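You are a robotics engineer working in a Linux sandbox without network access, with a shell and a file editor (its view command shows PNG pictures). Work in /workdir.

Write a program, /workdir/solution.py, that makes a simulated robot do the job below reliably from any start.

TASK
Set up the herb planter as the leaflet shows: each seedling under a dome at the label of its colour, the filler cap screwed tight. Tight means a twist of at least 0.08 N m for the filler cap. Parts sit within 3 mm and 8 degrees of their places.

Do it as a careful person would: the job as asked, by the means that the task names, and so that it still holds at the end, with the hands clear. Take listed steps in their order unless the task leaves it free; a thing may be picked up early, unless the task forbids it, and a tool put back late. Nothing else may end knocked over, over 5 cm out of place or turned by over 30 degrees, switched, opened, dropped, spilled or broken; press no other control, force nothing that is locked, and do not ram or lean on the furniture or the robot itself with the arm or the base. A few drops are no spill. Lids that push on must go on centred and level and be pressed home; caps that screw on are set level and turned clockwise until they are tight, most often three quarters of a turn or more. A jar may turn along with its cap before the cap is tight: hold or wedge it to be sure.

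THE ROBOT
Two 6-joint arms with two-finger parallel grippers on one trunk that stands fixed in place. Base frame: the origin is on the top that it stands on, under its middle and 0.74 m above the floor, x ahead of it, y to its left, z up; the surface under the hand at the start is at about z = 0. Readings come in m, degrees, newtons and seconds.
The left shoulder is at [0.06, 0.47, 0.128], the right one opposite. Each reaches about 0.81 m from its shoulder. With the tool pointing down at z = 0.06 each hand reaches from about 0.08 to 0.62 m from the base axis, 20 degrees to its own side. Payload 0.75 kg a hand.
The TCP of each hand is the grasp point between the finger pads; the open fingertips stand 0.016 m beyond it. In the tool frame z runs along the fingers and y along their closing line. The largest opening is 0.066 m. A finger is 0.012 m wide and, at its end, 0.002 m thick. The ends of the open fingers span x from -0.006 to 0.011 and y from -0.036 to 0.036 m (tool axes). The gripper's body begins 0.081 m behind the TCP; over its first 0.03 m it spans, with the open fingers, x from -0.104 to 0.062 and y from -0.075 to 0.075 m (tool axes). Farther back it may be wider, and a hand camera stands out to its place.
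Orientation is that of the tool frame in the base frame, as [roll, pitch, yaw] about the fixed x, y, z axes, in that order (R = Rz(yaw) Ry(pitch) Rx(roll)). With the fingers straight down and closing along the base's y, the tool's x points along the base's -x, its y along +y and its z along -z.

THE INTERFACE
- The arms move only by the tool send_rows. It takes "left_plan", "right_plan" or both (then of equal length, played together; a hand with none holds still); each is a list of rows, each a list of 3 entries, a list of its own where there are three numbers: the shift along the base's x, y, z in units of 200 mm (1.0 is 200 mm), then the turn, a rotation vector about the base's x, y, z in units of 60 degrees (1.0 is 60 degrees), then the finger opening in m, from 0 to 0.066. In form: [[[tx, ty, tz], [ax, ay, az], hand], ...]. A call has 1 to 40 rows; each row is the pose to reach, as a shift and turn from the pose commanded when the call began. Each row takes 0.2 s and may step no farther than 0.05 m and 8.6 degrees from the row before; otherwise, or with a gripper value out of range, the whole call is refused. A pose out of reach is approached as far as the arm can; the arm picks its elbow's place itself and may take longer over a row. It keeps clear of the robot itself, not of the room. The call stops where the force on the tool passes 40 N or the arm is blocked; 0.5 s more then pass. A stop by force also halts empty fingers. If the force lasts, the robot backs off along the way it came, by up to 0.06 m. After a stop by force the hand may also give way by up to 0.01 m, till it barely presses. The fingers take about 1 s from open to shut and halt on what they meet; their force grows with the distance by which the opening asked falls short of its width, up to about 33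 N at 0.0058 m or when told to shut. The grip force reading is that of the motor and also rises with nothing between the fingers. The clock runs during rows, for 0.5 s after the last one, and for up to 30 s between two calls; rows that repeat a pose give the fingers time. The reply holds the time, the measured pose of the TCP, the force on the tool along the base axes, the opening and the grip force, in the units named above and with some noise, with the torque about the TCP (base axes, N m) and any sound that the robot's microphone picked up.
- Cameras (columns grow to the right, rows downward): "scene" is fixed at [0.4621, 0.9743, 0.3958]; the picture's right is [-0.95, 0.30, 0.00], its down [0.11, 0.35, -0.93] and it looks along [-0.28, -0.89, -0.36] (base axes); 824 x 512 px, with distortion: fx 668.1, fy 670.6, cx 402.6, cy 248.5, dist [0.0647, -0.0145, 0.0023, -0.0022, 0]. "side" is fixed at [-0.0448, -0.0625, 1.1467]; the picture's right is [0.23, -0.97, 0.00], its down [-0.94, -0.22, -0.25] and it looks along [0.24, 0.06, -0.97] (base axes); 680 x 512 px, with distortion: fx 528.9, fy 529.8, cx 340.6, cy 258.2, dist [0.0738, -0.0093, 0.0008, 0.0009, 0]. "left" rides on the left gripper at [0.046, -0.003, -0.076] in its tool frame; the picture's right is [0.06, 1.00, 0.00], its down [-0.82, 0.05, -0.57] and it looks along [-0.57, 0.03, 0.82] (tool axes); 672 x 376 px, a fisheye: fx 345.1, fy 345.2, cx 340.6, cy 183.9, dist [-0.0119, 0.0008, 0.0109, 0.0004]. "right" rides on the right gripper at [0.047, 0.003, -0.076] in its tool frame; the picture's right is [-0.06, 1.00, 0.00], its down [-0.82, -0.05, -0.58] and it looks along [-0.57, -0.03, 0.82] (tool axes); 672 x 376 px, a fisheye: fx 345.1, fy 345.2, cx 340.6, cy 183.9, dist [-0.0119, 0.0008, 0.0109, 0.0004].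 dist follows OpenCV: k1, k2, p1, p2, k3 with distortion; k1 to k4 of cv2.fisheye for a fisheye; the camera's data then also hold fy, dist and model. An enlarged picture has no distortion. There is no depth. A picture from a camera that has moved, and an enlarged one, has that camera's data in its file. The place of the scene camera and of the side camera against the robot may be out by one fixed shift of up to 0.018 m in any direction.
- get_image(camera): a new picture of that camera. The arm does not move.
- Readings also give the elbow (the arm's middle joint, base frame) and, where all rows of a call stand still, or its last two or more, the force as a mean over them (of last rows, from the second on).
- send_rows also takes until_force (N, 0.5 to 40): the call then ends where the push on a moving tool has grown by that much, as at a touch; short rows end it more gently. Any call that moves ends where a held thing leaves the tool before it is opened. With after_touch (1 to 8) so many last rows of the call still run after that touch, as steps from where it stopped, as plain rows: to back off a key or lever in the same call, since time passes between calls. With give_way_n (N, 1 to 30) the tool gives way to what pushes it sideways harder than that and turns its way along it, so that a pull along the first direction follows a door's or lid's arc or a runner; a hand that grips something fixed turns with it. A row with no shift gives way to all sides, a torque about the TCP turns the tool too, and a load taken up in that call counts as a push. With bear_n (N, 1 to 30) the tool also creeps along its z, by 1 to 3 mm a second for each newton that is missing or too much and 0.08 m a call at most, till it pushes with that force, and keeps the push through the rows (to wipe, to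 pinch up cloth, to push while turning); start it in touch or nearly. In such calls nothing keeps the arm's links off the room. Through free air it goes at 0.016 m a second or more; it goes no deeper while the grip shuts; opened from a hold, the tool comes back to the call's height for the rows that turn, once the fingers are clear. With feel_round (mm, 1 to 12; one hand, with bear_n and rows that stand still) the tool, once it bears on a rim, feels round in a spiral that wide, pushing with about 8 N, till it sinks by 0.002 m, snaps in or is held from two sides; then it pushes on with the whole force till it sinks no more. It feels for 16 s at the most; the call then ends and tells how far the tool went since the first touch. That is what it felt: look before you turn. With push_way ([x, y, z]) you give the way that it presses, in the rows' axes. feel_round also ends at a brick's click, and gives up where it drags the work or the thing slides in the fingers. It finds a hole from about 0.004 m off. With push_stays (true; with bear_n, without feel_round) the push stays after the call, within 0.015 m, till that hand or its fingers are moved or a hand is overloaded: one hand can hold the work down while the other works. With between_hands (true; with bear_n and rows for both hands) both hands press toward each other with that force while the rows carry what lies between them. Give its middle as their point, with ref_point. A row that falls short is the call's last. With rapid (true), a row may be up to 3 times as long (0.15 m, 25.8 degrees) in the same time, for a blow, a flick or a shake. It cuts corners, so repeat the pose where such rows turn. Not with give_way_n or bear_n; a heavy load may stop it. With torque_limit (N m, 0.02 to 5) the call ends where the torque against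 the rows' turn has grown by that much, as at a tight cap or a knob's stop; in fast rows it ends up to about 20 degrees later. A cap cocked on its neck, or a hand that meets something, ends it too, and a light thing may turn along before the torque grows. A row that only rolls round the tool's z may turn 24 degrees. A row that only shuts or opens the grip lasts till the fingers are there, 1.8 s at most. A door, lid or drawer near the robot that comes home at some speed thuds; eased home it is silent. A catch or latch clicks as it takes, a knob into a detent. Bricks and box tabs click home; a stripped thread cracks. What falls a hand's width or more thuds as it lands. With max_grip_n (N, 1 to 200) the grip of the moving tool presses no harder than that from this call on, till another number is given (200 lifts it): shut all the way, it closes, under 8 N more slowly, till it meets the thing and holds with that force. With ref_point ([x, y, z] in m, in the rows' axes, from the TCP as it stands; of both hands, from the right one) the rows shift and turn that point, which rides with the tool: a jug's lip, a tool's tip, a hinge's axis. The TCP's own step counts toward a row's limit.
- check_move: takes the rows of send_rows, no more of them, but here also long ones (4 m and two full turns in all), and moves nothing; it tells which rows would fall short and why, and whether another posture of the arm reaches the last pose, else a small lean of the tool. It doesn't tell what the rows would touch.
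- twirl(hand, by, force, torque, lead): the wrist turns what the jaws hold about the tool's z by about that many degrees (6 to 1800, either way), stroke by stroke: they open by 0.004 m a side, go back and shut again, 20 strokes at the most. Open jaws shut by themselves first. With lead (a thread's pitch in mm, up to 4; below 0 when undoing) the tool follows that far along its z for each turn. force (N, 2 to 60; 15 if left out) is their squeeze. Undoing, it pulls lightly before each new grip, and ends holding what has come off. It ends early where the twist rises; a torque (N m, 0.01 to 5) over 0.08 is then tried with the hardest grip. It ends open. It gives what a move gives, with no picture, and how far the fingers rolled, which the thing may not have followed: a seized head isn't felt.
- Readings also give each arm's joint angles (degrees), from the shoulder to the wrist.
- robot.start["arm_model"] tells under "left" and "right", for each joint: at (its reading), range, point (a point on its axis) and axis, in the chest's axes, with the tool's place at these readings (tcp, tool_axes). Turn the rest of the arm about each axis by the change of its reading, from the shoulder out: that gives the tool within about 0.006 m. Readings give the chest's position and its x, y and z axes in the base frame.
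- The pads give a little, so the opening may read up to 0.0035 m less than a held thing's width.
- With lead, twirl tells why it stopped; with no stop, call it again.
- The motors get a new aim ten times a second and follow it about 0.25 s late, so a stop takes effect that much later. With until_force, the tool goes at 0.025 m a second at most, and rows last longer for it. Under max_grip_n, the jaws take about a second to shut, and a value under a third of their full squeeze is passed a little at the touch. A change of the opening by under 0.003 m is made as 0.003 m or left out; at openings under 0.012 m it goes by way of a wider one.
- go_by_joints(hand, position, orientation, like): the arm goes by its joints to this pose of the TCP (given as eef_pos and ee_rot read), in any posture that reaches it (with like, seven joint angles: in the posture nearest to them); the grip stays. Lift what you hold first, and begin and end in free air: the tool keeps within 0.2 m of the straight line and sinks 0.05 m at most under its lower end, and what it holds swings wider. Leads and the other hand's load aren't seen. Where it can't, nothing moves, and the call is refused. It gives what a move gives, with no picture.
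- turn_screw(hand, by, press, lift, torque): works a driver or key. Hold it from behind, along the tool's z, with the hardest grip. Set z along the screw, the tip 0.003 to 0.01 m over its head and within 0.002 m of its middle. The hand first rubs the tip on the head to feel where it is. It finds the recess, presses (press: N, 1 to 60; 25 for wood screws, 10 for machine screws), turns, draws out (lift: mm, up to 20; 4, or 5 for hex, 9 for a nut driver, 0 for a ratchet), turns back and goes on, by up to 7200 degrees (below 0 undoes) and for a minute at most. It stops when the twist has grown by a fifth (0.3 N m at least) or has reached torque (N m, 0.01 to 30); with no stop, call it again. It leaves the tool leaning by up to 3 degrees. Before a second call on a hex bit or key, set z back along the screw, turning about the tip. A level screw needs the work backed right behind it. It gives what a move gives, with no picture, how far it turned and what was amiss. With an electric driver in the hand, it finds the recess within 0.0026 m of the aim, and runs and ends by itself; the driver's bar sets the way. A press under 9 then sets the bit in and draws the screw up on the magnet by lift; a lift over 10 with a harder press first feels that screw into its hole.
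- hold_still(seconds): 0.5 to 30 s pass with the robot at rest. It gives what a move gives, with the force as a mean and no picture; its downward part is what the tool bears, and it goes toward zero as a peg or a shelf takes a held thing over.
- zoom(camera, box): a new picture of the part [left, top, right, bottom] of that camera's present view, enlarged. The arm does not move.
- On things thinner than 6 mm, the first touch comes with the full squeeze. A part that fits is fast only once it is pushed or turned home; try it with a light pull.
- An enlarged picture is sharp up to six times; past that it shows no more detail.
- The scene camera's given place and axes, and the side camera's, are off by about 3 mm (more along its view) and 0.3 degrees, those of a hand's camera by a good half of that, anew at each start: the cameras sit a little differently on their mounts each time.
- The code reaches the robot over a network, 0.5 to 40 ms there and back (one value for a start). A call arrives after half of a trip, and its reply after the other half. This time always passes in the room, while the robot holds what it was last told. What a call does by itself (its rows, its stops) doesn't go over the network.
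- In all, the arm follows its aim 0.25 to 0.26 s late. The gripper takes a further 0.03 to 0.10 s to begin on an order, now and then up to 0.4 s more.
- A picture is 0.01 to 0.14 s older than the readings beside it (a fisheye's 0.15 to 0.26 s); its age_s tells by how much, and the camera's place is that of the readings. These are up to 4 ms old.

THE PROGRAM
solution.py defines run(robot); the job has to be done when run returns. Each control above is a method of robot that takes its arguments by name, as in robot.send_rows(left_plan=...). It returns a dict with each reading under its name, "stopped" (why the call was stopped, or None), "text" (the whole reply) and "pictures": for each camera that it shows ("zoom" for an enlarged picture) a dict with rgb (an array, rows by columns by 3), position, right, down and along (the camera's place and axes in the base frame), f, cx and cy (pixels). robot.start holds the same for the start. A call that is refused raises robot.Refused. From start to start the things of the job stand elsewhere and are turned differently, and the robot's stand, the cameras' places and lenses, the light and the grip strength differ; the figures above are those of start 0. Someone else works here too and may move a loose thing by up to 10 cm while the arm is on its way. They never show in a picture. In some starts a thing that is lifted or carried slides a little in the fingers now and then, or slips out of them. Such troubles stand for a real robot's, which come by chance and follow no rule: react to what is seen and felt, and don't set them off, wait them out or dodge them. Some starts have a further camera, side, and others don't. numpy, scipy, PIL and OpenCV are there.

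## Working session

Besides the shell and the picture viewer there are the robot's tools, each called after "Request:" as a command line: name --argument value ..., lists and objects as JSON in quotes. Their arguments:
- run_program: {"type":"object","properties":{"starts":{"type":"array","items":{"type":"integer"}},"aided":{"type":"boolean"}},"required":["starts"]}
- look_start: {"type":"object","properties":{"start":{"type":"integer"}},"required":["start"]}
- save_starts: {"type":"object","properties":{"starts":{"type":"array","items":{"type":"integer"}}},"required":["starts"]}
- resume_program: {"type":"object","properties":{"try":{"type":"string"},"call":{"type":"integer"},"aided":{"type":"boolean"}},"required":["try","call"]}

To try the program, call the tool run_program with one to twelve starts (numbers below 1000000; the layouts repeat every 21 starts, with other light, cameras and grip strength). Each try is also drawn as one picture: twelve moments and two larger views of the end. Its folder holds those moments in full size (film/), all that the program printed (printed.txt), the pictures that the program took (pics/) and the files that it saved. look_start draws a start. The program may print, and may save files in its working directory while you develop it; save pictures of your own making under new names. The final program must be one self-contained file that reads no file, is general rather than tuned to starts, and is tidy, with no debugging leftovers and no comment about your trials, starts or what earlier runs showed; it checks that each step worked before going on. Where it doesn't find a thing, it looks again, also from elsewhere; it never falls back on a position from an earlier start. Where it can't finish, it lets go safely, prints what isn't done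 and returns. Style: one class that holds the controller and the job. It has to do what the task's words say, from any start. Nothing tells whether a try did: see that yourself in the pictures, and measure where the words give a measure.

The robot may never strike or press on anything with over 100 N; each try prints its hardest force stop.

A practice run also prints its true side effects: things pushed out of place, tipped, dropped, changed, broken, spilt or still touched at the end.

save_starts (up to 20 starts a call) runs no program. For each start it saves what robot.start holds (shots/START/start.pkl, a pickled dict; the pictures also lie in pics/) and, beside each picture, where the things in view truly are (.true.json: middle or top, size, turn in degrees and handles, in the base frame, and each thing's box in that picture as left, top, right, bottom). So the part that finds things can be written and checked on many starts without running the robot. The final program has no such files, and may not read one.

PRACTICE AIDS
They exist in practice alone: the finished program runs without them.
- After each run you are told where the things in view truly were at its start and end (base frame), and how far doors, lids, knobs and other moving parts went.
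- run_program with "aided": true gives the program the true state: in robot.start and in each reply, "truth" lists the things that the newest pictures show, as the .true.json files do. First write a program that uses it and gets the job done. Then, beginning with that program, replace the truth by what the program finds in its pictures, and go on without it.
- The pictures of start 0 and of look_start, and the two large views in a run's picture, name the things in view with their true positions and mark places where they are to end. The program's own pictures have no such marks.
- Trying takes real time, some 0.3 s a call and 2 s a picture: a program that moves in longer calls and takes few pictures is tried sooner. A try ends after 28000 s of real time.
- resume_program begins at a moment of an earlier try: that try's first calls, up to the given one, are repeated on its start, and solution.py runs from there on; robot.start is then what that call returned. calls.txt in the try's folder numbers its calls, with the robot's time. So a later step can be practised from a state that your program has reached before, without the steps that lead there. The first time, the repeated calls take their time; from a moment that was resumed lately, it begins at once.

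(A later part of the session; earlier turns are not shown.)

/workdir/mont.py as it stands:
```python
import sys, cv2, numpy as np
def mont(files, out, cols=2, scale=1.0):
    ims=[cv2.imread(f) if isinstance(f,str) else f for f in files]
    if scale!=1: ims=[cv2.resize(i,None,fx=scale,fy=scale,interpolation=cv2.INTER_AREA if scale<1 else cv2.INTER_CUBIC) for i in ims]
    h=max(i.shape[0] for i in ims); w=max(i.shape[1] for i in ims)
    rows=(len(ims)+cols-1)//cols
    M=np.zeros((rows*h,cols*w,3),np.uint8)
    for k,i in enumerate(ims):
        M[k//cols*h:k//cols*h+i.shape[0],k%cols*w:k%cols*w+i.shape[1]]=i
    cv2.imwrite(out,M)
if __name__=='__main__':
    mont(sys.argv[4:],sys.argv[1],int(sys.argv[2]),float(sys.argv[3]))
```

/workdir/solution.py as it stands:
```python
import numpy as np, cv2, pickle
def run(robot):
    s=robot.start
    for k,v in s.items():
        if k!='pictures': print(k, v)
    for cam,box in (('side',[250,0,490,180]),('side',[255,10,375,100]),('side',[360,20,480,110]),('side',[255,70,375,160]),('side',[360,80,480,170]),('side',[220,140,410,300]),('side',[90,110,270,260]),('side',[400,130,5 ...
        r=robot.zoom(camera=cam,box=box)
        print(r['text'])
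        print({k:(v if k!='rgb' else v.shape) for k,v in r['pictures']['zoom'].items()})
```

View /workdir/tmp/b.png

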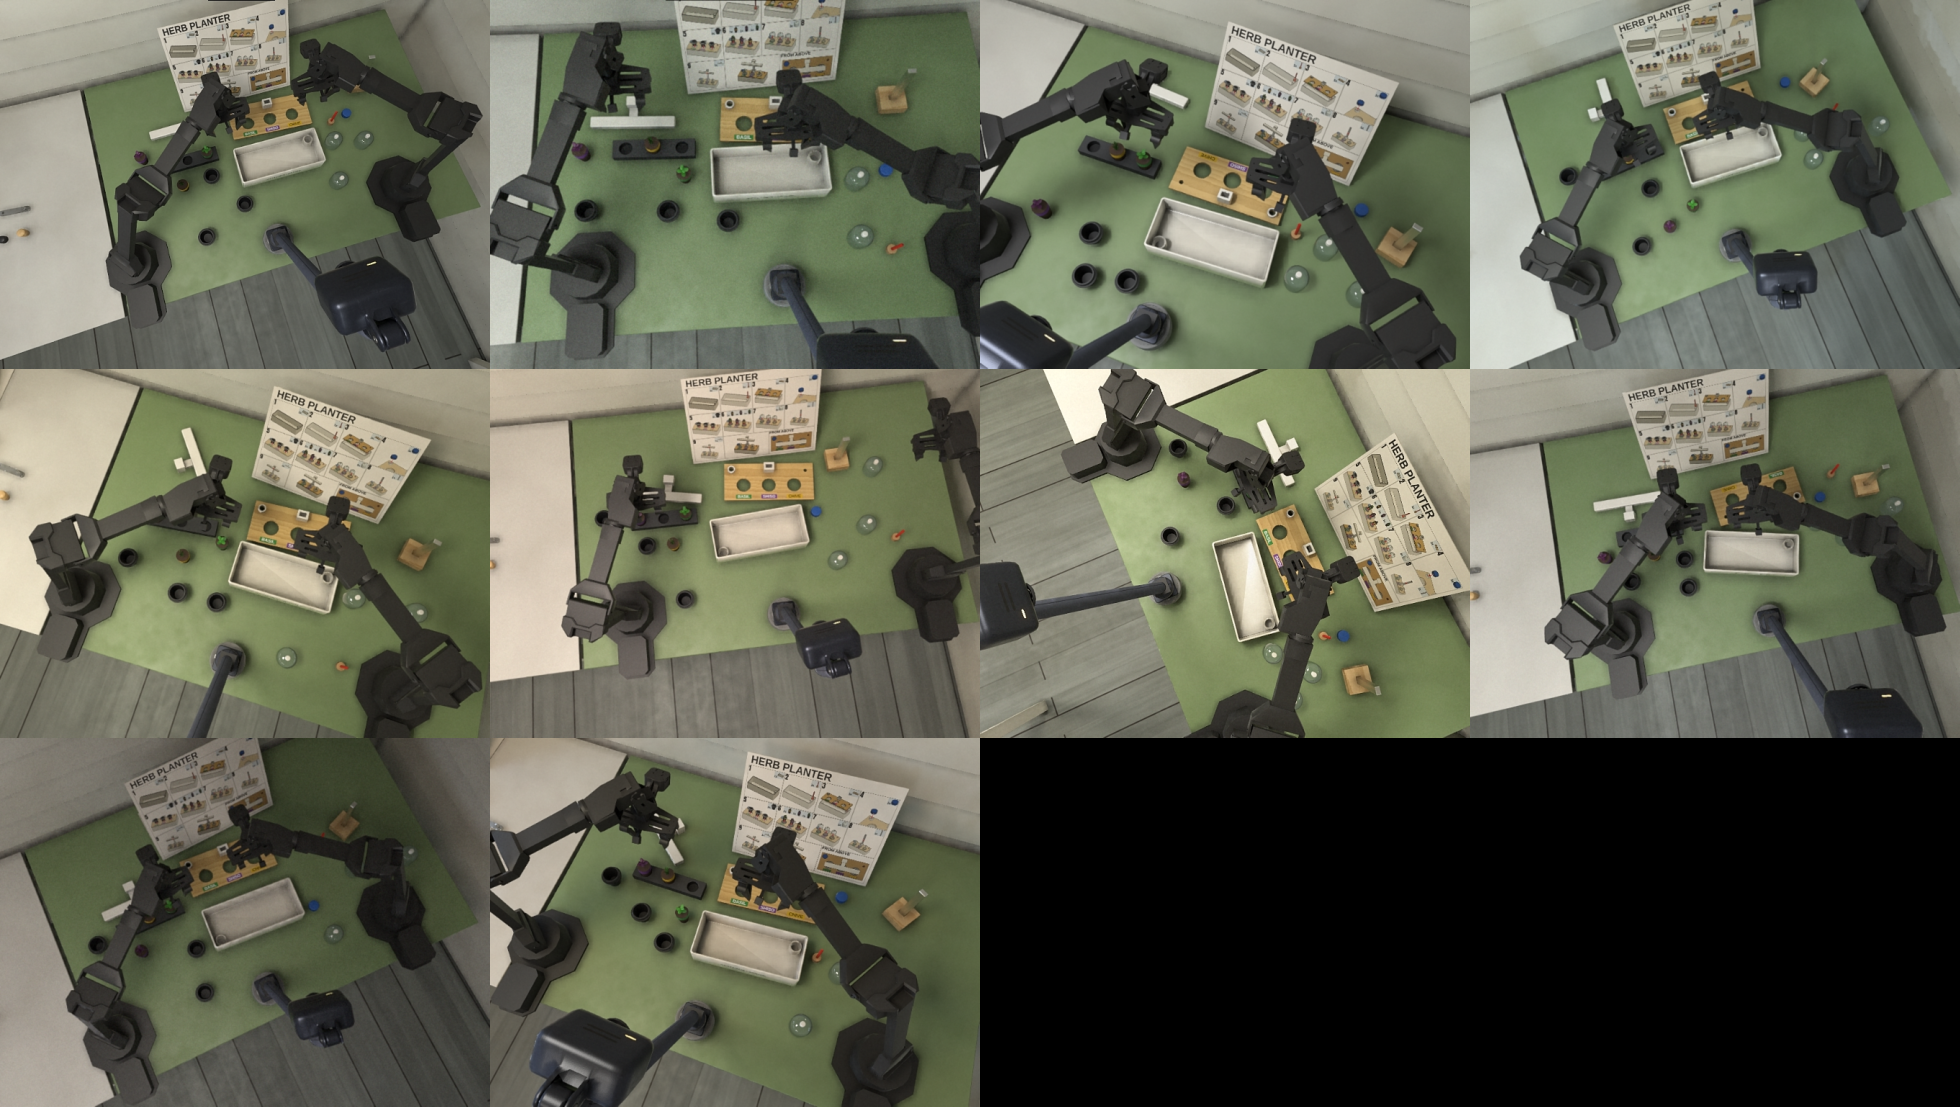

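```bash
cd /workdir; mkdir -p exp
cat > exp/base.py <<'E'
import numpy as np, cv2, pickle, time
from scipy.spatial.transform import Rotation as Rot
np.set_printoptions(precision=4,suppress=True,linewidth=200)
def down(yaw,lean=0.0):
    return Rot.from_euler('z',yaw,degrees=True).as_matrix()@Rot.from_euler('y',-lean,degrees=True).as_matrix()@np.diag([-1.,1,-1])
class B:
    def __init__(s,robot):
        s.r=robot; s.last=robot.start; s.log=[]; s.n=0
        s.cmd={h:s.pose(h) for h in('left','right')}; s.grip={'left':.066,'right':.066}
        s.truth=robot.start.get('truth')
        s.keep('start',robot.start)
    def keep(s,tag,r):
        d={k:v for k,v in r.items() if k!='pictures'}
        d['pictures']={c:dict(p) for c,p in r.get('pictures',{}).items()}
        d['tag']=tag; d['cmd']=dict(s.cmd); d['q']={h:s.last[h+'_joint angles'] for h in ('left','right')}
        s.log.append(d)
    def save(s): pickle.dump(s.log,open('log.pkl','wb'))
    def pose(s,h):
        return np.array(s.last[h+'_eef_pos']),Rot.from_euler('xyz',s.last[h+'_ee_rot'],degrees=True).as_matrix()
    def go(s,h,p,R,grip=None,step=.04,hold=1,tag='go',**kw):
        p0,R0=s.cmd[h]; p=np.array(p,float)
        if grip is not None: s.grip[h]=grip
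        d=p-p0; w=Rot.from_matrix(R@R0.T).as_rotvec(degrees=True)
        n=int(max(1,np.ceil(np.linalg.norm(d)/step),np.ceil(np.linalg.norm(w)/8)))
        rows=[[list(d*k/n/.2),list(w*k/n/60),s.grip[h]] for k in range(1,n+1)]
        rows+=[rows[-1]]*hold
        t=time.time()
        r=s.r.send_rows(**{h+'_plan':rows},**kw); s.last=r; s.cmd[h]=(p,R); s.keep(tag,r)
        q,Q=s.pose(h)
        print(tag,h,'t',r['t'],'err mm',((q-p)*1000).round(1),'deg',Rot.from_matrix(Q@R.T).as_rotvec(degrees=True).round(1),'F',r[h+'_contact_force'],r['stopped'],list(r['pictures']),'real %.1f'%(time.time()-t))
        return r
    def pic(s,c,tag='pic'):
        t=time.time(); r=s.r.get_image(camera=c); s.keep(tag,r); print('pic',c,'real %.1f'%(time.time()-t)); return r
    def zoom(s,c,box,tag='zoom'):
        r=s.r.zoom(camera=c,box=[int(b) for b in box]); s.keep(tag,r); return r
E
cat exp/base.py > solution.py; cat >> solution.py <<'E'
def run(robot):
    b=B(robot)
    r=b.go('left',[.30,.30,.25],down(-30)); print(r['text']); print(r.keys())
    for p,y,l in (([.33,.12,.2],0,0),([.30,.10,.16],-50,0),([.28,.15,.16],-90,0),([.30,.07,.14],-20,15),([.2,.07,.17],0,0),([.2,.2,.17],-60,20),([.3,.2,.12],-60,0),([.3,.2,.25],-60,0),([.3,.2,.12],-60,0),([.36,.1,.13],40,0),([.36,.1,.13],100,0),([.4,.1,.15],170,0),([.3,.1,.2],60,0)):
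        b.go('left',p,down(y,l)); r=b.pic('left')
    print(r['text']); print(r.keys())
    for d in ([1,0,0],[1,0,0],[1,0,0],[1,0,0],[1,0,0],[-1,0,0],[-1,0,0],[-1,0,0],[-1,0,0],[-1,0,0],[0,0,1],[0,0,1],[0,0,1],[0,0,1],[0,0,-1],[0,0,-1],[0,0,-1],[0,0,-1]):
        p,R=b.cmd['left']; b.go('left',p+np.array(d)*.001,R); print(b.last['left_eef_pos'],b.last['left_joint angles'])
    b.save()
E
```

```text
(no output)
```

Request:
run_program --starts '[0]' --aided true

```text
start 0: the program ran to its end; ended at 45 s after 45 calls; force stops 0; side effects: none; picture: runs/003_start0/film.png
truly, at the start (base frame, m): planter tank middle [0.218, 0.074, 0.035], turned -94.0 degrees; level float middle [0.525, -0.233, 0.045], turned 39.0 degrees; planter deck middle [0.384, 0.065, 0.021], turned -91.0 degrees; planting cup middle [0.071, 0.277, 0.024], turned -131.0 degrees; basil seedling middle [0.31, 0.299, 0.044], turned -90.0 degrees; seedling dome middle [0.275, -0.158, 0.035], turned -106.0 degrees; planting cup middle [0.178, 0.311, 0.024], turned 155.0 degrees; shiso seedling middle [0.328, 0.536, 0.04], turned -144.0 degrees; seedling dome middle [0.171, -0.136, 0.035], turned -81.0 degrees; planting cup middle [0.217, 0.411, 0.024], turned 12.0 degrees; chive seedling middle [0.31, 0.45, 0.044], turned -136.0 degrees; seedling dome middle [0.051, -0.32, 0.035], turned -74.0 degrees; lamp post middle [0.289, -0.376, 0.084], turned -126.0 degrees; lamp hood middle [0.423, 0.374, 0.015], turned -91.0 degrees; filler cap middle [0.367, -0.197, 0.008], turned -136.0 degrees; post holder middle [0.289, -0.376, 0.014], turned -126.0 degrees
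truly, at the end (base frame, m): planter tank middle [0.218, 0.074, 0.035], turned -94.0 degrees; level float middle [0.525, -0.233, 0.045], turned 39.0 degrees; planter deck middle [0.384, 0.065, 0.021], turned -91.0 degrees; planting cup middle [0.071, 0.277, 0.024], turned -131.0 degrees; basil seedling middle [0.31, 0.299, 0.044], turned -90.0 degrees; seedling dome middle [0.275, -0.158, 0.035], turned -106.0 degrees; planting cup middle [0.178, 0.311, 0.024], turned 155.0 degrees; shiso seedling middle [0.328, 0.536, 0.04], turned -144.0 degrees; seedling dome middle [0.171, -0.136, 0.035], turned -81.0 degrees; planting cup middle [0.217, 0.411, 0.024], turned 12.0 degrees; chive seedling middle [0.31, 0.45, 0.044], turned -136.0 degrees; seedling dome middle [0.051, -0.32, 0.035], turned -74.0 degrees; lamp post middle [0.289, -0.376, 0.084], turned -126.0 degrees; lamp hood middle [0.423, 0.374, 0.015], turned -91.0 degrees; filler cap middle [0.367, -0.197, 0.008], turned -136.0 degrees; post holder middle [0.289, -0.376, 0.014], turned -126.0 degrees
eg [  1.8   1.3 -44.2] F [0.5, -2.0, -2.5] None [] real 0.6
[0.2781, 0.1, 0.1765] [59.8, 15.5, 0.0, 79.4, -0.6, 87.2, 75.6]
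go left t 33.4 err mm [-26.1   0.9 -23.6] deg [  1.8   1.2 -44.2] F [-0.1, -2.2, -4.2] None [] real 0.5
[0.2789, 0.1009, 0.1764] [59.6, 15.5, 0.0, 79.3, -0.6, 87.2, 75.4]
go left t 34.3 err mm [-25.    0.9 -23.4] deg [  1.8   1.2 -44.2] F [3.1, -6.7, -1.1] None [] real 0.5
[0.279, 0.1009, 0.1766] [59.6, 15.5, 0.0, 79.3, -0.6, 87.2, 75.4]
go left t 35.2 err mm [-24.1   1.  -23.3] deg [  1.8   1.2 -44.2] F [6.5, -10.0, 0.7] None [] real 0.6
[0.2789, 0.101, 0.1767] [59.6, 15.5, 0.0, 79.3, -0.6, 87.2, 75.4]
go left t 36.1 err mm [-23.7   0.2 -23.2] deg [  1.8   1.2 -44.2] F [6.1, -9.7, 0.9] None [] real 1.0
[0.2783, 0.1002, 0.1768] [59.8, 15.4, 0.0, 79.3, -0.6, 87.2, 75.5]
go left t 37.1 err mm [-22.8   0.2 -23.2] deg [  1.8   1.2 -44.2] F [6.1, -10.0, 1.4] None [] real 0.6
[0.2782, 0.1002, 0.1768] [59.8, 15.4, 0.0, 79.4, -0.6, 87.2, 75.5]
go left t 38.0 err mm [-23.4  -0.2 -22.9] deg [  1.8   1.2 -44.2] F [9.7, -13.7, 3.7] None [] real 0.5
[0.2766, 0.0998, 0.1771] [60.0, 15.4, 0.0, 79.4, -0.6, 87.2, 75.7]
go left t 38.9 err mm [-23.5  -0.1 -23.8] deg [  1.8   1.2 -44.2] F [4.5, -6.1, -2.3] None [] real 0.5
[0.2765, 0.0999, 0.1772] [60.0, 15.4, 0.0, 79.4, -0.6, 87.2, 75.7]
go left t 39.8 err mm [-23.6  -0.1 -24.6] deg [  1.8   1.2 -44.2] F [3.2, -5.9, -2.5] None [] real 0.5
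[0.2764, 0.0999, 0.1774] [60.0, 15.3, 0.0, 79.4, -0.6, 87.2, 75.7]
go left t 40.7 err mm [-24.    0.4 -25.8] deg [  1.8   1.3 -44.2] F [2.2, -2.9, -4.1] None [] real 0.5
[0.276, 0.1004, 0.1772] [60.0, 15.3, 0.0, 79.4, -0.6, 87.4, 75.7]
go left t 41.7 err mm [-24.3   0.8 -26.5] deg [  2.    1.4 -44.3] F [2.2, -3.6, -4.9] None [] real 0.9
[0.2757, 0.1008, 0.1775] [60.0, 15.3, 0.0, 79.4, -0.6, 87.6, 75.7]
go left t 42.6 err mm [-24.2   0.5 -24.9] deg [  1.9   1.4 -44.3] F [3.0, -3.3, -4.0] None [] real 0.5
[0.2758, 0.1005, 0.1781] [60.0, 15.3, 0.0, 79.4, -0.6, 87.6, 75.7]
go left t 43.5 err mm [-24.2   0.5 -23.7] deg [  1.9   1.4 -44.3] F [5.3, -8.2, -0.8] None [] real 0.5
[0.2758, 0.1005, 0.1783] [60.0, 15.2, 0.0, 79.4, -0.6, 87.6, 75.7]
go left t 44.4 err mm [-24.2   0.5 -22.6] deg [  1.9   1.4 -44.3] F [3.3, -4.6, 0.4] None [] real 0.5
[0.2758, 0.1005, 0.1784] [60.0, 15.2, 0.0, 79.4, -0.6, 87.6, 75.7]
go left t 45.3 err mm [-23.8  -0.1 -21.6] deg [  1.7   1.1 -44.3] F [8.0, -11.9, 4.5] None [] real 0.5
[0.2762, 0.0999, 0.1784] [60.0, 15.2, 0.0, 79.4, -0.6, 87.3, 75.7]
```

```bash
cd /workdir; R=$(ls -d runs/* | tail -1); ls $R $R/pics | head -30; cat $R/printed.txt | cut -c1-250
```

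```text
runs/003_start0:
calls.txt
film
film.png
log.pkl
pics
printed.txt
solution.py

runs/003_start0/pics:
000_left.json
000_left.png
000_right.json
000_right.png
000_scene.json
000_scene.png
000_side.json
000_side.png
003_left.json
003_left.png
006_left.json
006_left.png
008_left.json
008_left.png
010_left.json
010_left.png
013_left.json
013_left.png
015_left.json
015_left.png
go left t 1.6 err mm [-0.8  1.8  5.5] deg [-0.7 -0.8  0.3] F [2.7, 0.2, 7.0] None [] real 0.9
t: 1.6
left_eef_pos: [0.2992, 0.3018, 0.2555]
left_ee_rot: [-179.8, 1.0, 150.3]
left_contact_force: [2.7, 0.2, 7.0]
left_ft_torque: [0.25, 0.25, 0.01]
left_grip_width: 0.0661
left_grasp_force: 0.0
left_joint angles: [35.1, -13.1, 0.0, 99.0, 0.1, 93.2, 5.3]
left_elbow: [0.0521, 0.4761, 0.4339]
right_eef_pos: [0.3956, -0.4693, 0.2041]
right_ee_rot: [-180.0, -0.7, 180.0]
right_contact_force: [2.1, 1.1, 1.6]
right_ft_torque: [-0.05, 0.28, -0.03]
right_grip_width: 0.0661
right_grasp_force: 0.0
right_joint angles: [0.1, -3.9, 0.0, 99.1, 0.0, 85.5, 0.0]
right_elbow: [0.099, -0.47, 0.4312]
left joints allow a turn about the tool's z of: [180.0, -170.0]
chest position: [-0.0, -0.0001, 0.1279]
chest axes: [[1.0, 0.0, 0.0], [0.0, 1.0, 0.0], [0.0, 0.0, 1.0]]
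dict_keys(['stopped', 'text', 't', 'left_eef_pos', 'left_ee_rot', 'left_contact_force', 'left_ft_torque', 'left_grip_width', 'left_grasp_force', 'left_joint angles', 'left_elbow', 'right_eef_pos', 'right_ee_rot', 'right_contact_force', 'right_ft_torq
go left t 3.3 err mm [-1.   1.2 -1.8] deg [ 0.6 -0.1 -0.4] F [-11.4, 16.2, -8.3] None [] real 1.0
pic left real 1.5
go left t 5.5 err mm [0.9 0.7 1.6] deg [-0.2 -0.3  0.4] F [4.9, -4.7, 6.6] None [] real 1.1
pic left real 2.3
go left t 7.2 err mm [-0.2 -1.5 -8.7] deg [0.9 1.1 0.2] F [10.0, -15.2, 3.4] None [] real 0.9
pic left real 1.4
go left t 9.8 err mm [-2.3  4.4 -2.9] deg [ 0.7 -0.  -0. ] F [-6.7, 15.1, -2.8] None [] real 1.2
pic left real 1.4
go left t 11.3 err mm [  0.9   2.5 -14.9] deg [ 2.6 -0.1  0. ] F [-0.3, 3.1, -8.1] None [] real 0.8
pic left real 1.6
go left t 13.7 err mm [-0.9 -1.2 -2. ] deg [ 0.6  0.2 -0.1] F [4.2, -12.8, 5.2] None [] real 1.1
pic left real 1.3
go left t 15.0 err mm [-3.9  2.5 -0.7] deg [-0.1  0.3 -0.2] F [-10.4, 11.1, -4.5] None [] real 0.7
pic left real 1.1
go left t 16.6 err mm [ -0.4  -2.  -11.5] deg [ 1.2  1.4 -0.3] F [-1.4, 2.0, -9.3] None [] real 0.8
pic left real 1.9
go left t 18.1 err mm [-1.2 -0.1  5.1] deg [-0.5 -0.2 -0.1] F [2.1, -2.5, 6.3] None [] real 0.8
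pic left real 1.4
go left t 21.5 err mm [-2.   3.2 -3. ] deg [ 1.3  0.2 -0.2] F [-8.0, 11.5, -2.3] None [] real 1.7
pic left real 1.4
go left t 23.8 err mm [-2.7  2.1 -2.5] deg [1.4 0.6 0. ] F [-5.7, 7.8, -1.4] None [] real 1.3
pic left real 2.0
go left t 25.2 err mm [-27.2   2.4 -15.4] deg [  0.9   1.6 -44.6] F [-15.6, 16.9, -7.2] None [] real 0.8
pic left real 1.5
go left t 28.7 err mm [-22.8  -1.  -24.3] deg [  1.9   1.2 -43.9] F [10.6, -16.9, 4.3] None [] real 1.7
pic left real 1.5
taken
dict_keys(['stopped', 'text', 'taken', 'truth', 'pictures'])
go left t 29.7 err mm [-24.1  -0.7 -24.2] deg [  1.8   1.3 -44.1] F [9.2, -14.1, 2.9] None [] real 0.5
[0.2769, 0.0993, 0.1758] [60.0, 15.6, 0.0, 79.4, -0.6, 87.2, 75.9]
go left t 30.6 err mm [-25.1  -0.6 -24.1] deg [  1.8   1.3 -44.2] F [5.2, -9.8, 0.3] None [] real 0.9
[0.2769, 0.0994, 0.1759] [60.0, 15.5, 0.0, 79.4, -0.6, 87.2, 75.8]
go left t 31.5 err mm [-25.8  -0.4 -24. ] deg [  1.8   1.3 -44.2] F [1.7, -5.0, -2.7] None [] real 0.6
[0.2772, 0.0996, 0.176] [59.9, 15.5, 0.0, 79.4, -0.6, 87.2, 75.7]
go left t 32.5 err mm [-25.9   0.  -23.5] deg [  1.8   1.3 -44.2] F [0.5, -2.0, -2.5] None [] real 0.6
[0.2781, 0.1, 0.1765] [59.8, 15.5, 0.0, 79.4, -0.6, 87.2, 75.6]
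go left t 33.4 err mm [-26.1   0.9 -23.6] deg [  1.8   1.2 -44.2] F [-0.1, -2.2, -4.2] None [] real 0.5
[0.2789, 0.1009, 0.1764] [59.6, 15.5, 0.0, 79.3, -0.6, 87.2, 75.4]
go left t 34.3 err mm [-25.    0.9 -23.4] deg [  1.8   1.2 -44.2] F [3.1, -6.7, -1.1] None [] real 0.5
[0.279, 0.1009, 0.1766] [59.6, 15.5, 0.0, 79.3, -0.6, 87.2, 75.4]
go left t 35.2 err mm [-24.1   1.  -23.3] deg [  1.8   1.2 -44.2] F [6.5, -10.0, 0.7] None [] real 0.6
[0.2789, 0.101, 0.1767] [59.6, 15.5, 0.0, 79.3, -0.6, 87.2, 75.4]
go left t 36.1 err mm [-23.7   0.2 -23.2] deg [  1.8   1.2 -44.2] F [6.1, -9.7, 0.9] None [] real 1.0
[0.2783, 0.1002, 0.1768] [59.8, 15.4, 0.0, 79.3, -0.6, 87.2, 75.5]
go left t 37.1 err mm [-22.8   0.2 -23.2] deg [  1.8   1.2 -44.2] F [6.1, -10.0, 1.4] None [] real 0.6
[0.2782, 0.1002, 0.1768] [59.8, 15.4, 0.0, 79.4, -0.6, 87.2, 75.5]
go left t 38.0 err mm [-23.4  -0.2 -22.9] deg [  1.8   1.2 -44.2] F [9.7, -13.7, 3.7] None [] real 0.5
[0.2766, 0.0998, 0.1771] [60.0, 15.4, 0.0, 79.4, -0.6, 87.2, 75.7]
go left t 38.9 err mm [-23.5  -0.1 -23.8] deg [  1.8   1.2 -44.2] F [4.5, -6.1, -2.3] None [] real 0.5
[0.2765, 0.0999, 0.1772] [60.0, 15.4, 0.0, 79.4, -0.6, 87.2, 75.7]
go left t 39.8 err mm [-23.6  -0.1 -24.6] deg [  1.8   1.2 -44.2] F [3.2, -5.9, -2.5] None [] real 0.5
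[0.2764, 0.0999, 0.1774] [60.0, 15.3, 0.0, 79.4, -0.6, 87.2, 75.7]
go left t 40.7 err mm [-24.    0.4 -25.8] deg [  1.8   1.3 -44.2] F [2.2, -2.9, -4.1] None [] real 0.5
[0.276, 0.1004, 0.1772] [60.0, 15.3, 0.0, 79.4, -0.6, 87.4, 75.7]
go left t 41.7 err mm [-24.3   0.8 -26.5] deg [  2.    1.4 -44.3] F [2.2, -3.6, -4.9] None [] real 0.9
[0.2757, 0.1008, 0.1775] [60.0, 15.3, 0.0, 79.4, -0.6, 87.6, 75.7]
go left t 42.6 err mm [-24.2   0.5 -24.9] deg [  1.9   1.4 -44.3] F [3.0, -3.3, -4.0] None [] real 0.5
[0.2758, 0.1005, 0.1781] [60.0, 15.3, 0.0, 79.4, -0.6, 87.6, 75.7]
go left t 43.5 err mm [-24.2   0.5 -23.7] deg [  1.9   1.4 -44.3] F [5.3, -8.2, -0.8] None [] real 0.5
[0.2758, 0.1005, 0.1783] [60.0, 15.2, 0.0, 79.4, -0.6, 87.6, 75.7]
go left t 44.4 err mm [-24.2   0.5 -22.6] deg [  1.9   1.4 -44.3] F [3.3, -4.6, 0.4] None [] real 0.5
[0.2758, 0.1005, 0.1784] [60.0, 15.2, 0.0, 79.4, -0.6, 87.6, 75.7]
go left t 45.3 err mm [-23.8  -0.1 -21.6] deg [  1.7   1.1 -44.3] F [8.0, -11.9, 4.5] None [] real 0.5
[0.2762, 0.0999, 0.1784] [60.0, 15.2, 0.0, 79.4, -0.6, 87.3, 75.7]
```

```bash
cd /workdir; R=runs/003_start0; python3 mont.py tmp/a.png 3 0.9 $(ls $R/pics/*_left.png | tail -n +2 | head -12); python3 - <<'E'
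import pickle
L=pickle.load(open('runs/003_start0/log.pkl','rb'))
for d in L[23:27]: print(d['text'][:900], '\n', [k for k in d if k not in L[1]],'\n')
E
```

```text
taken 
 ['taken'] 

t: 25.2
left_eef_pos: [0.3728, 0.1024, 0.1346]
left_ee_rot: [179.9, 1.8, -54.6]
left_contact_force: [-15.6, 16.9, -7.2]
left_ft_torque: [-0.16, -0.24, -0.04]
left_grip_width: 0.0661
left_grasp_force: 0.0
left_joint angles: [49.6, 27.3, 0.0, 69.0, 0.0, 85.4, 175.0]
left_elbow: [0.1829, 0.325, 0.367]
left hand out of reach, approached as far as the arm can: row 4 (row 4: joint 6 at its end (1 is at the shoulder); short by 0.003 m and 5.0 degrees)
right_eef_pos: [0.3956, -0.4699, 0.2037]
right_ee_rot: [-180.0, -0.6, 179.9]
right_contact_force: [-0.4, 0.6, 1.3]
right_ft_torque: [-0.05, 0.05, -0.05]
right_grip_width: 0.0661
right_grasp_force: 0.1
right_joint angles: [0.0, -3.9, 0.0, 99.2, 0.0, 85.3, 0.0]
right_elbow: [0.099, -0.47, 0.4312]
left joints allow a turn about the tool's z of: [350.0, 0.0]
chest position: [-0.0, -0.0001, 0.1279]
chest axes: [[1.0, 0.0, 0.0], [0.0, 1.0, 0.0], [0.0, 0 
 ['left hand out of reach, approached as far as the arm can'] 

taken 
 ['taken'] 

t: 28.7
left_eef_pos: [0.2772, 0.099, 0.1757]
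left_ee_rot: [177.8, 0.2, -163.9]
left_contact_force: [10.6, -16.9, 4.3]
left_ft_torque: [0.05, -0.08, 0.01]
left_grip_width: 0.0661
left_grasp_force: 0.0
left_joint angles: [60.0, 15.6, 0.0, 79.3, -0.7, 87.2, 76.1]
left_elbow: [0.129, 0.3501, 0.4009]
right_eef_pos: [0.3956, -0.4699, 0.2037]
right_ee_rot: [-180.0, -0.6, 179.9]
right_contact_force: [-0.6, -0.2, -0.5]
right_ft_torque: [-0.01, 0.03, -0.07]
right_grip_width: 0.0661
right_grasp_force: 0.0
right_joint angles: [-0.1, -3.9, 0.0, 99.2, 0.0, 85.3, 0.0]
right_elbow: [0.099, -0.47, 0.4312]
left joints allow a turn about the tool's z of: [250.0, -100.0]
chest position: [-0.0, -0.0001, 0.1279]
chest axes: [[1.0, 0.0, 0.0], [0.0, 1.0, 0.0], [0.0, 0.0, 1.0]] 
 [] 
```

View /workdir/tmp/a.png

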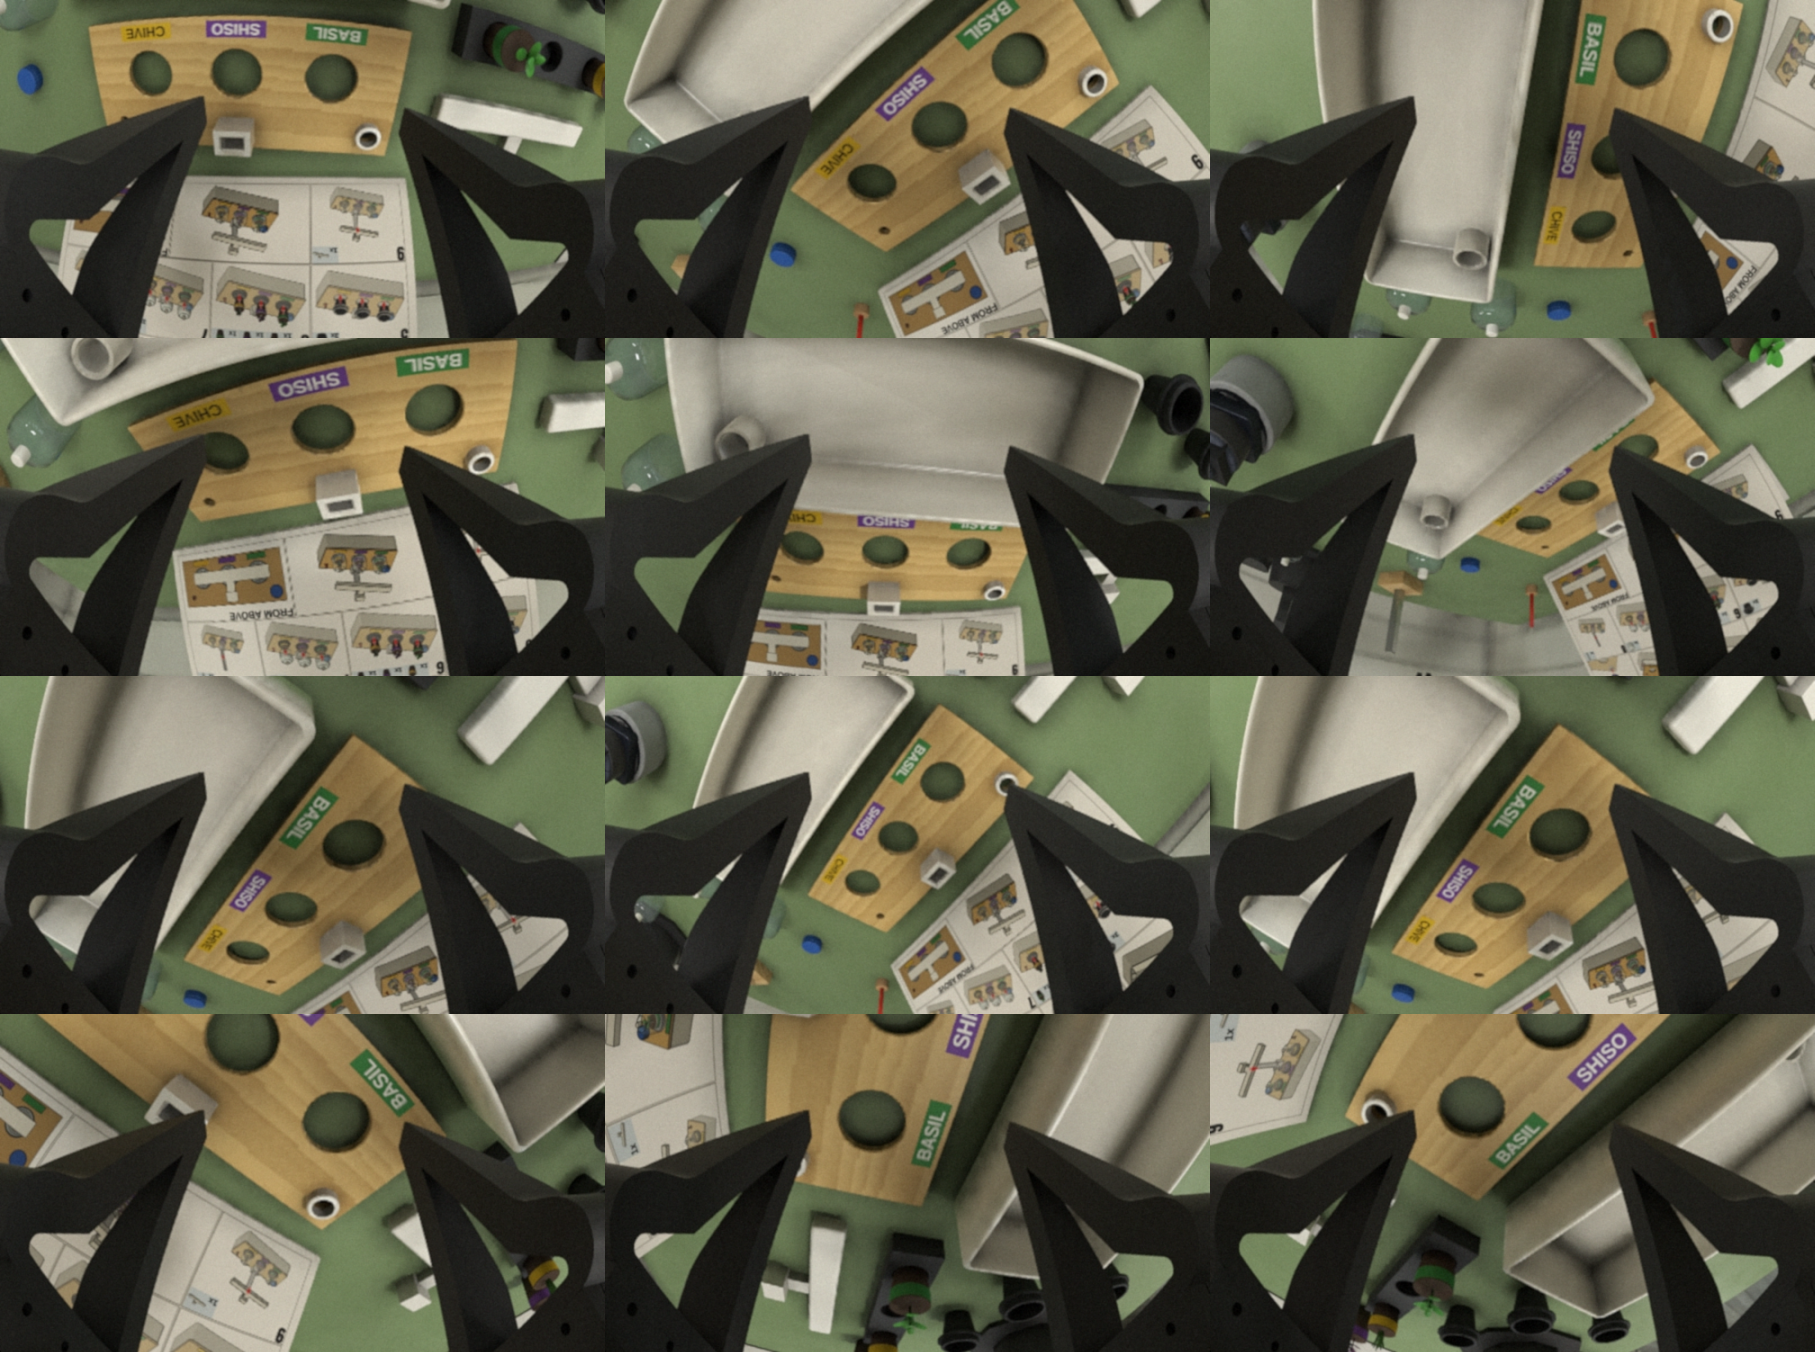

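```bash
cd /workdir; cat >> exp/base.py <<'E'
def proj(p,X):
    X=np.atleast_2d(X)-p['position']; c=X@np.array([p['right'],p['down'],p['along']]).T
    fx=p['f']; fy=p.get('fy',fx); m=p.get('model')
    if m=='fisheye':
        r=np.hypot(c[:,0],c[:,1])+1e-12; th=np.arctan2(r,c[:,2]); k=p['dist']
        s=th*(1+k[0]*th**2+k[1]*th**4+k[2]*th**6+k[3]*th**8)/r; x=c[:,0]*s; y=c[:,1]*s
    else:
        x=c[:,0]/c[:,2]; y=c[:,1]/c[:,2]
        if m=='radial':
            k1,k2,p1,p2,k3=p['dist']; r2=x*x+y*y; s=1+k1*r2+k2*r2*r2+k3*r2**3
            x,y=x*s+2*p1*x*y+p2*(r2+2*x*x),y*s+p1*(r2+2*y*y)+2*p2*x*y
    return np.stack([fx*x+p['cx'],fy*y+p['cy']],1)
E
cat exp/base.py > solution.py; cat >> solution.py <<'E'
def run(robot):
    b=B(robot)
    b.go('left',[.25,.72,.3],down(45)); b.go('right',[.25,-.72,.3],down(-45))
    for c in ('scene','side'):
        p=robot.start['pictures'][c]; H,W=p['rgb'].shape[:2]
        for t in b.truth:
            if 'holder' in t['name']: continue
            u,v=proj(p,t['centre'])[0]
            pts=[np.array(t['centre'])]
            if t['size'][0]>.2:
                a=np.radians(t['yaw']); e=np.array([np.cos(a),np.sin(a),0])
                pts=[pts[0]+e*k*t['size'][0]/3 for k in(-1,0,1)]
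            for k,X in enumerate(pts):
                u,v=proj(p,X)[0]; z=6 if c=='side' or 'seedling' not in t['name'] else 5
                box=[u-W/z/2,v-H/z/2,u+W/z/2,v+H/z/2]
                try: b.zoom(c,box,tag=f"{c} {t['name']} {t['centre']} {k}")
                except Exception as e: print(e)
    b.save()
E
```

```text
(no output)
```

Request:
run_program --starts '[5]' --aided true

```text
start 5: the program ran to its end; ended at 7 s after 44 calls; force stops 1, the hardest at 40 N; side effects: none; picture: runs/004_start5/film.png
truly, at the start (base frame, m): planter tank middle [0.207, 0.088, 0.035], turned -83.0 degrees; level float middle [0.288, -0.206, 0.045], turned -47.0 degrees; planter deck middle [0.41, -0.026, 0.021], turned -97.0 degrees; planting cup middle [0.101, 0.309, 0.024], turned -108.0 degrees; basil seedling middle [0.325, 0.326, 0.044], turned -87.0 degrees; seedling dome middle [0.169, -0.218, 0.035], turned -4.0 degrees; planting cup middle [0.23, 0.369, 0.024], turned -111.0 degrees; shiso seedling middle [0.317, 0.476, 0.044], turned -52.0 degrees; seedling dome middle [0.059, -0.323, 0.035], turned 33.0 degrees; planting cup middle [0.21, 0.525, 0.024], turned -58.0 degrees; chive seedling middle [0.321, 0.401, 0.044], turned -17.0 degrees; seedling dome middle [0.289, -0.347, 0.035], turned 88.0 degrees; lamp post middle [0.394, -0.319, 0.084], turned -103.0 degrees; lamp hood middle [0.434, 0.285, 0.015], turned -96.0 degrees; filler cap middle [0.25, -0.13, 0.008], turned -165.0 degrees; post holder middle [0.394, -0.319, 0.014], turned -103.0 degrees
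truly, at the end (base frame, m): planter tank middle [0.207, 0.088, 0.035], turned -83.0 degrees; level float middle [0.288, -0.206, 0.045], turned -47.0 degrees; planter deck middle [0.41, -0.026, 0.021], turned -97.0 degrees; planting cup middle [0.101, 0.309, 0.024], turned -108.0 degrees; basil seedling middle [0.325, 0.326, 0.044], turned -87.0 degrees; seedling dome middle [0.169, -0.218, 0.035], turned -4.0 degrees; planting cup middle [0.23, 0.369, 0.024], turned -111.0 degrees; shiso seedling middle [0.317, 0.476, 0.044], turned -52.0 degrees; seedling dome middle [0.059, -0.323, 0.035], turned 33.0 degrees; planting cup middle [0.21, 0.525, 0.024], turned -58.0 degrees; chive seedling middle [0.321, 0.401, 0.044], turned -17.0 degrees; seedling dome middle [0.289, -0.347, 0.035], turned 88.0 degrees; lamp post middle [0.394, -0.319, 0.084], turned -103.0 degrees; lamp hood middle [0.434, 0.285, 0.015], turned -96.0 degrees; filler cap middle [0.25, -0.13, 0.008], turned -165.0 degrees; mill crank middle [0.307, 0.98, 0.012], turned -95.0 degrees
go left t 2.6 err mm [-1.3 -4.2 -3.2] deg [-0.4  0.1 -0.6] F [-6.9, -10.3, -8.2] None [] real 1.4
go right t 4.9 err mm [17.3 38.4 -7.1] deg [ 1.6  0.1 10.8] F [3.9, -4.4, 8.6] stopped in row 9 (right hand): the force on the tool passed its limit at 40 N (the readings are from after the stop); the commanded pose is now the measured one [] real 1.3
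```

```bash
cd /workdir; python3 - <<'E'
import pickle
L=pickle.load(open('runs/004_start5/log.pkl','rb'))
for i,d in enumerate(L): print(i,d['tag'],end='; ')
print(L[3]['truth'])
E
```

```text
0 start; 1 go; 2 go; 3 scene planter tank [0.207, 0.088, 0.035] 0; 4 scene planter tank [0.207, 0.088, 0.035] 1; 5 scene planter tank [0.207, 0.088, 0.035] 2; 6 scene level float [0.288, -0.206, 0.045] 0; 7 scene planter deck [0.41, -0.026, 0.021] 0; 8 scene planter deck [0.41, -0.026, 0.021] 1; 9 scene planter deck [0.41, -0.026, 0.021] 2; 10 scene planting cup [0.101, 0.309, 0.024] 0; 11 scene basil seedling [0.325, 0.326, 0.044] 0; 12 scene seedling dome [0.169, -0.218, 0.035] 0; 13 scene planting cup [0.23, 0.369, 0.024] 0; 14 scene shiso seedling [0.317, 0.476, 0.044] 0; 15 scene seedling dome [0.059, -0.323, 0.035] 0; 16 scene planting cup [0.21, 0.525, 0.024] 0; 17 scene chive seedling [0.321, 0.401, 0.044] 0; 18 scene seedling dome [0.289, -0.347, 0.035] 0; 19 scene lamp post [0.394, -0.319, 0.084] 0; 20 scene lamp hood [0.434, 0.285, 0.015] 0; 21 scene lamp hood [0.434, 0.285, 0.015] 1; 22 scene lamp hood [0.434, 0.285, 0.015] 2; 23 scene filler cap [0.25, -0.13, 0.008] 0; 24 side planter tank [0.207, 0.088, 0.035] 0; 25 side planter tank [0.207, 0.088, 0.035] 1; 26 side planter tank [0.207, 0.088, 0.035] 2; 27 side level float [0.288, -0.206, 0.045] 0; 28 side planter deck [0.41, -0.026, 0.021] 0; 29 side planter deck [0.41, -0.026, 0.021] 1; 30 side planter deck [0.41, -0.026, 0.021] 2; 31 side planting cup [0.101, 0.309, 0.024] 0; 32 side basil seedling [0.325, 0.326, 0.044] 0; 33 side seedling dome [0.169, -0.218, 0.035] 0; 34 side planting cup [0.23, 0.369, 0.024] 0; 35 side shiso seedling [0.317, 0.476, 0.044] 0; 36 side seedling dome [0.059, -0.323, 0.035] 0; 37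 side planting cup [0.21, 0.525, 0.024] 0; 38 side chive seedling [0.321, 0.401, 0.044] 0; 39 side seedling dome [0.289, -0.347, 0.035] 0; 40 side lamp post [0.394, -0.319, 0.084] 0; 41 side lamp hood [0.434, 0.285, 0.015] 0; 42 side lamp hood [0.434, 0.285, 0.015] 1; 43 side lamp hood [0.434, 0.285, 0.015] 2; 44 side filler cap [0.25, -0.13, 0.008] 0; [{'name': 'planter tank', 'centre': [0.207, 0.088, 0.035], 'size': [0.3, 0.13, 0.07], 'yaw': -83.0, 'tilt': 0, 'foot_top_z': [0.0, 0.07]}, {'name': 'level float', 'centre': [0.288, -0.206, 0.045], 'size': [0.024, 0.024, 0.089], 'yaw': -47.0, 'tilt': 0, 'foot_top_z': [0.0, 0.089]}, {'name': 'planter deck', 'centre': [0.41, -0.026, 0.021], 'size': [0.3, 0.13, 0.042], 'yaw': -97.0, 'tilt': 0, 'foot_top_z': [0.0, 0.042]}, {'name': 'planting cup', 'centre': [0.101, 0.309, 0.024], 'size': [0.058, 0.058, 0.048], 'yaw': -108.0, 'tilt': 0, 'foot_top_z': [0.0, 0.048]}, {'name': 'basil seedling', 'centre': [0.325, 0.326, 0.044], 'size': [0.038, 0.038, 0.079], 'yaw': -87.0, 'tilt': 0, 'foot_top_z': [0.004, 0.083]}, {'name': 'seedling dome', 'centre': [0.169, -0.218, 0.035], 'size': [0.058, 0.058, 0.069], 'yaw': -4.0, 'tilt': 0, 'foot_top_z': [0.0, 0.069]}, {'name': 'planting cup', 'centre': [0.23, 0.369, 0.024], 'size': [0.058, 0.058, 0.048], 'yaw': -111.0, 'tilt': 0, 'foot_top_z': [0.0, 0.048]}, {'name': 'shiso seedling', 'centre': [0.317, 0.476, 0.044], 'size': [0.038, 0.038, 0.079], 'yaw': -52.0, 'tilt': 0, 'foot_top_z': [0.004, 0.083]}, {'name': 'seedling dome', 'centre': [0.059, -0.323, 0.035], 'size': [0.058, 0.058, 0.069], 'yaw': 33.0, 'tilt': 0, 'foot_top_z': [0.0, 0.069]}, {'name': 'planting cup', 'centre': [0.21, 0.525, 0.024], 'size': [0.058, 0.058, 0.048], 'yaw': -58.0, 'tilt': 0, 'foot_top_z': [0.0, 0.048]}, {'name': 'chive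 seedling', 'centre': [0.321, 0.401, 0.044], 'size': [0.038, 0.038, 0.08], 'yaw': -17.0, 'tilt': 0, 'foot_top_z': [0.004, 0.084]}, {'name': 'seedling dome', 'centre': [0.289, -0.347, 0.035], 'size': [0.058, 0.058, 0.069], 'yaw': 88.0, 'tilt': 0, 'foot_top_z': [0.0, 0.069]}, {'name': 'lamp post', 'centre': [0.394, -0.319, 0.084], 'size': [0.02, 0.012, 0.16], 'yaw': -103.0, 'tilt': 0, 'foot_top_z': [0.004, 0.164]}, {'name': 'lamp hood', 'centre': [0.434, 0.285, 0.015], 'size': [0.23, 0.085, 0.03], 'yaw': -96.0, 'tilt': 0, 'foot_top_z': [0.0, 0.03]}, {'name': 'filler cap', 'centre': [0.25, -0.13, 0.008], 'size': [0.034, 0.034, 0.016], 'yaw': -165.0, 'tilt': 0, 'foot_top_z': [0.0, 0.016]}, {'name': 'mill crank', 'centre': [0.307, 0.98, 0.012], 'size': [0.092, 0.018, 0.024], 'yaw': -95.0, 'tilt': 0, 'foot_top_z': [0.0, 0.024]}]
```

```bash
cd /workdir; ls runs/004_start5/film; cat > exp/rect.py <<'E'
import sys; sys.path.insert(0,'/workdir/exp'); sys.path.insert(0,'/workdir')
from base import *
from mont import mont
def rect(p,o,ex,ey,xr,yr,s=8,gamma=1.0,tick=5):
    xs=np.arange(xr[0],xr[1],1/s); ys=np.arange(yr[1],yr[0],-1/s)
    X,Y=np.meshgrid(xs,ys); P=o+X.reshape(-1,1)*ex/1000+Y.reshape(-1,1)*ey/1000
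    uv=proj(p,P).reshape(*X.shape,2).astype(np.float32)
    im=cv2.remap(p['rgb'],uv[...,0],uv[...,1],cv2.INTER_CUBIC)[...,::-1]
    im=(255*(im/255.)**gamma).astype(np.uint8).copy(); ov=im.copy()
    for x in range(-300,300,tick):
        u=int(round((x-xr[0])*s)); cv2.line(ov,(u,0),(u,im.shape[0]),(0,255,255),1)
        v=int(round((yr[1]-x)*s)); cv2.line(ov,(0,v),(im.shape[1],v),(0,255,255),1)
    im=cv2.addWeighted(im,.8,ov,.2,0)
    for x in range(-300,300,tick*2):
        u=int(round((x-xr[0])*s)); v=int(round((yr[1]-x)*s))
        cv2.putText(im,str(x),(u-8,12),0,.4,(0,255,255),1); cv2.putText(im,str(x),(0,v+4),0,.4,(0,255,255),1)
    return im
def vert(p,c,**k):
    c=np.array([c[0],c[1],0.]); d=c-p['position']; d[2]=0; d/=np.linalg.norm(d)
    return rect(p,c,np.cross(d,[0,0,1.]),np.array([0,0,1.]),**k)
E
python3 - <<'E'
import sys; sys.path.insert(0,'exp')
from rect import *
L=pickle.load(open('runs/004_start5/log.pkl','rb'))
ims=[]
for i,g in ((16,.45),(14,.6),(18,.8),(6,.8),(23,.6)):
    c=eval(L[i]['tag'][L[i]['tag'].index('['):-2]); ims.append(vert(L[i]['pictures']['zoom'],c,xr=(-45,45),yr=(-25,100),s=6,gamma=g))
import glob
ims.append(cv2.resize(cv2.imread(sorted(glob.glob('runs/004_start5/film/*'))[-3]),None,fx=.6,fy=.6))
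mont(ims,'tmp/a.png',3)
E
```

```text
00_0s.png
01_0s.png
02_0s.png
03_5s.png
04_5s.png
05_5s.png
06_5s.png
07_5s.png
08_5s.png
09_7s.png
10_7s.png
11_7s.png
```

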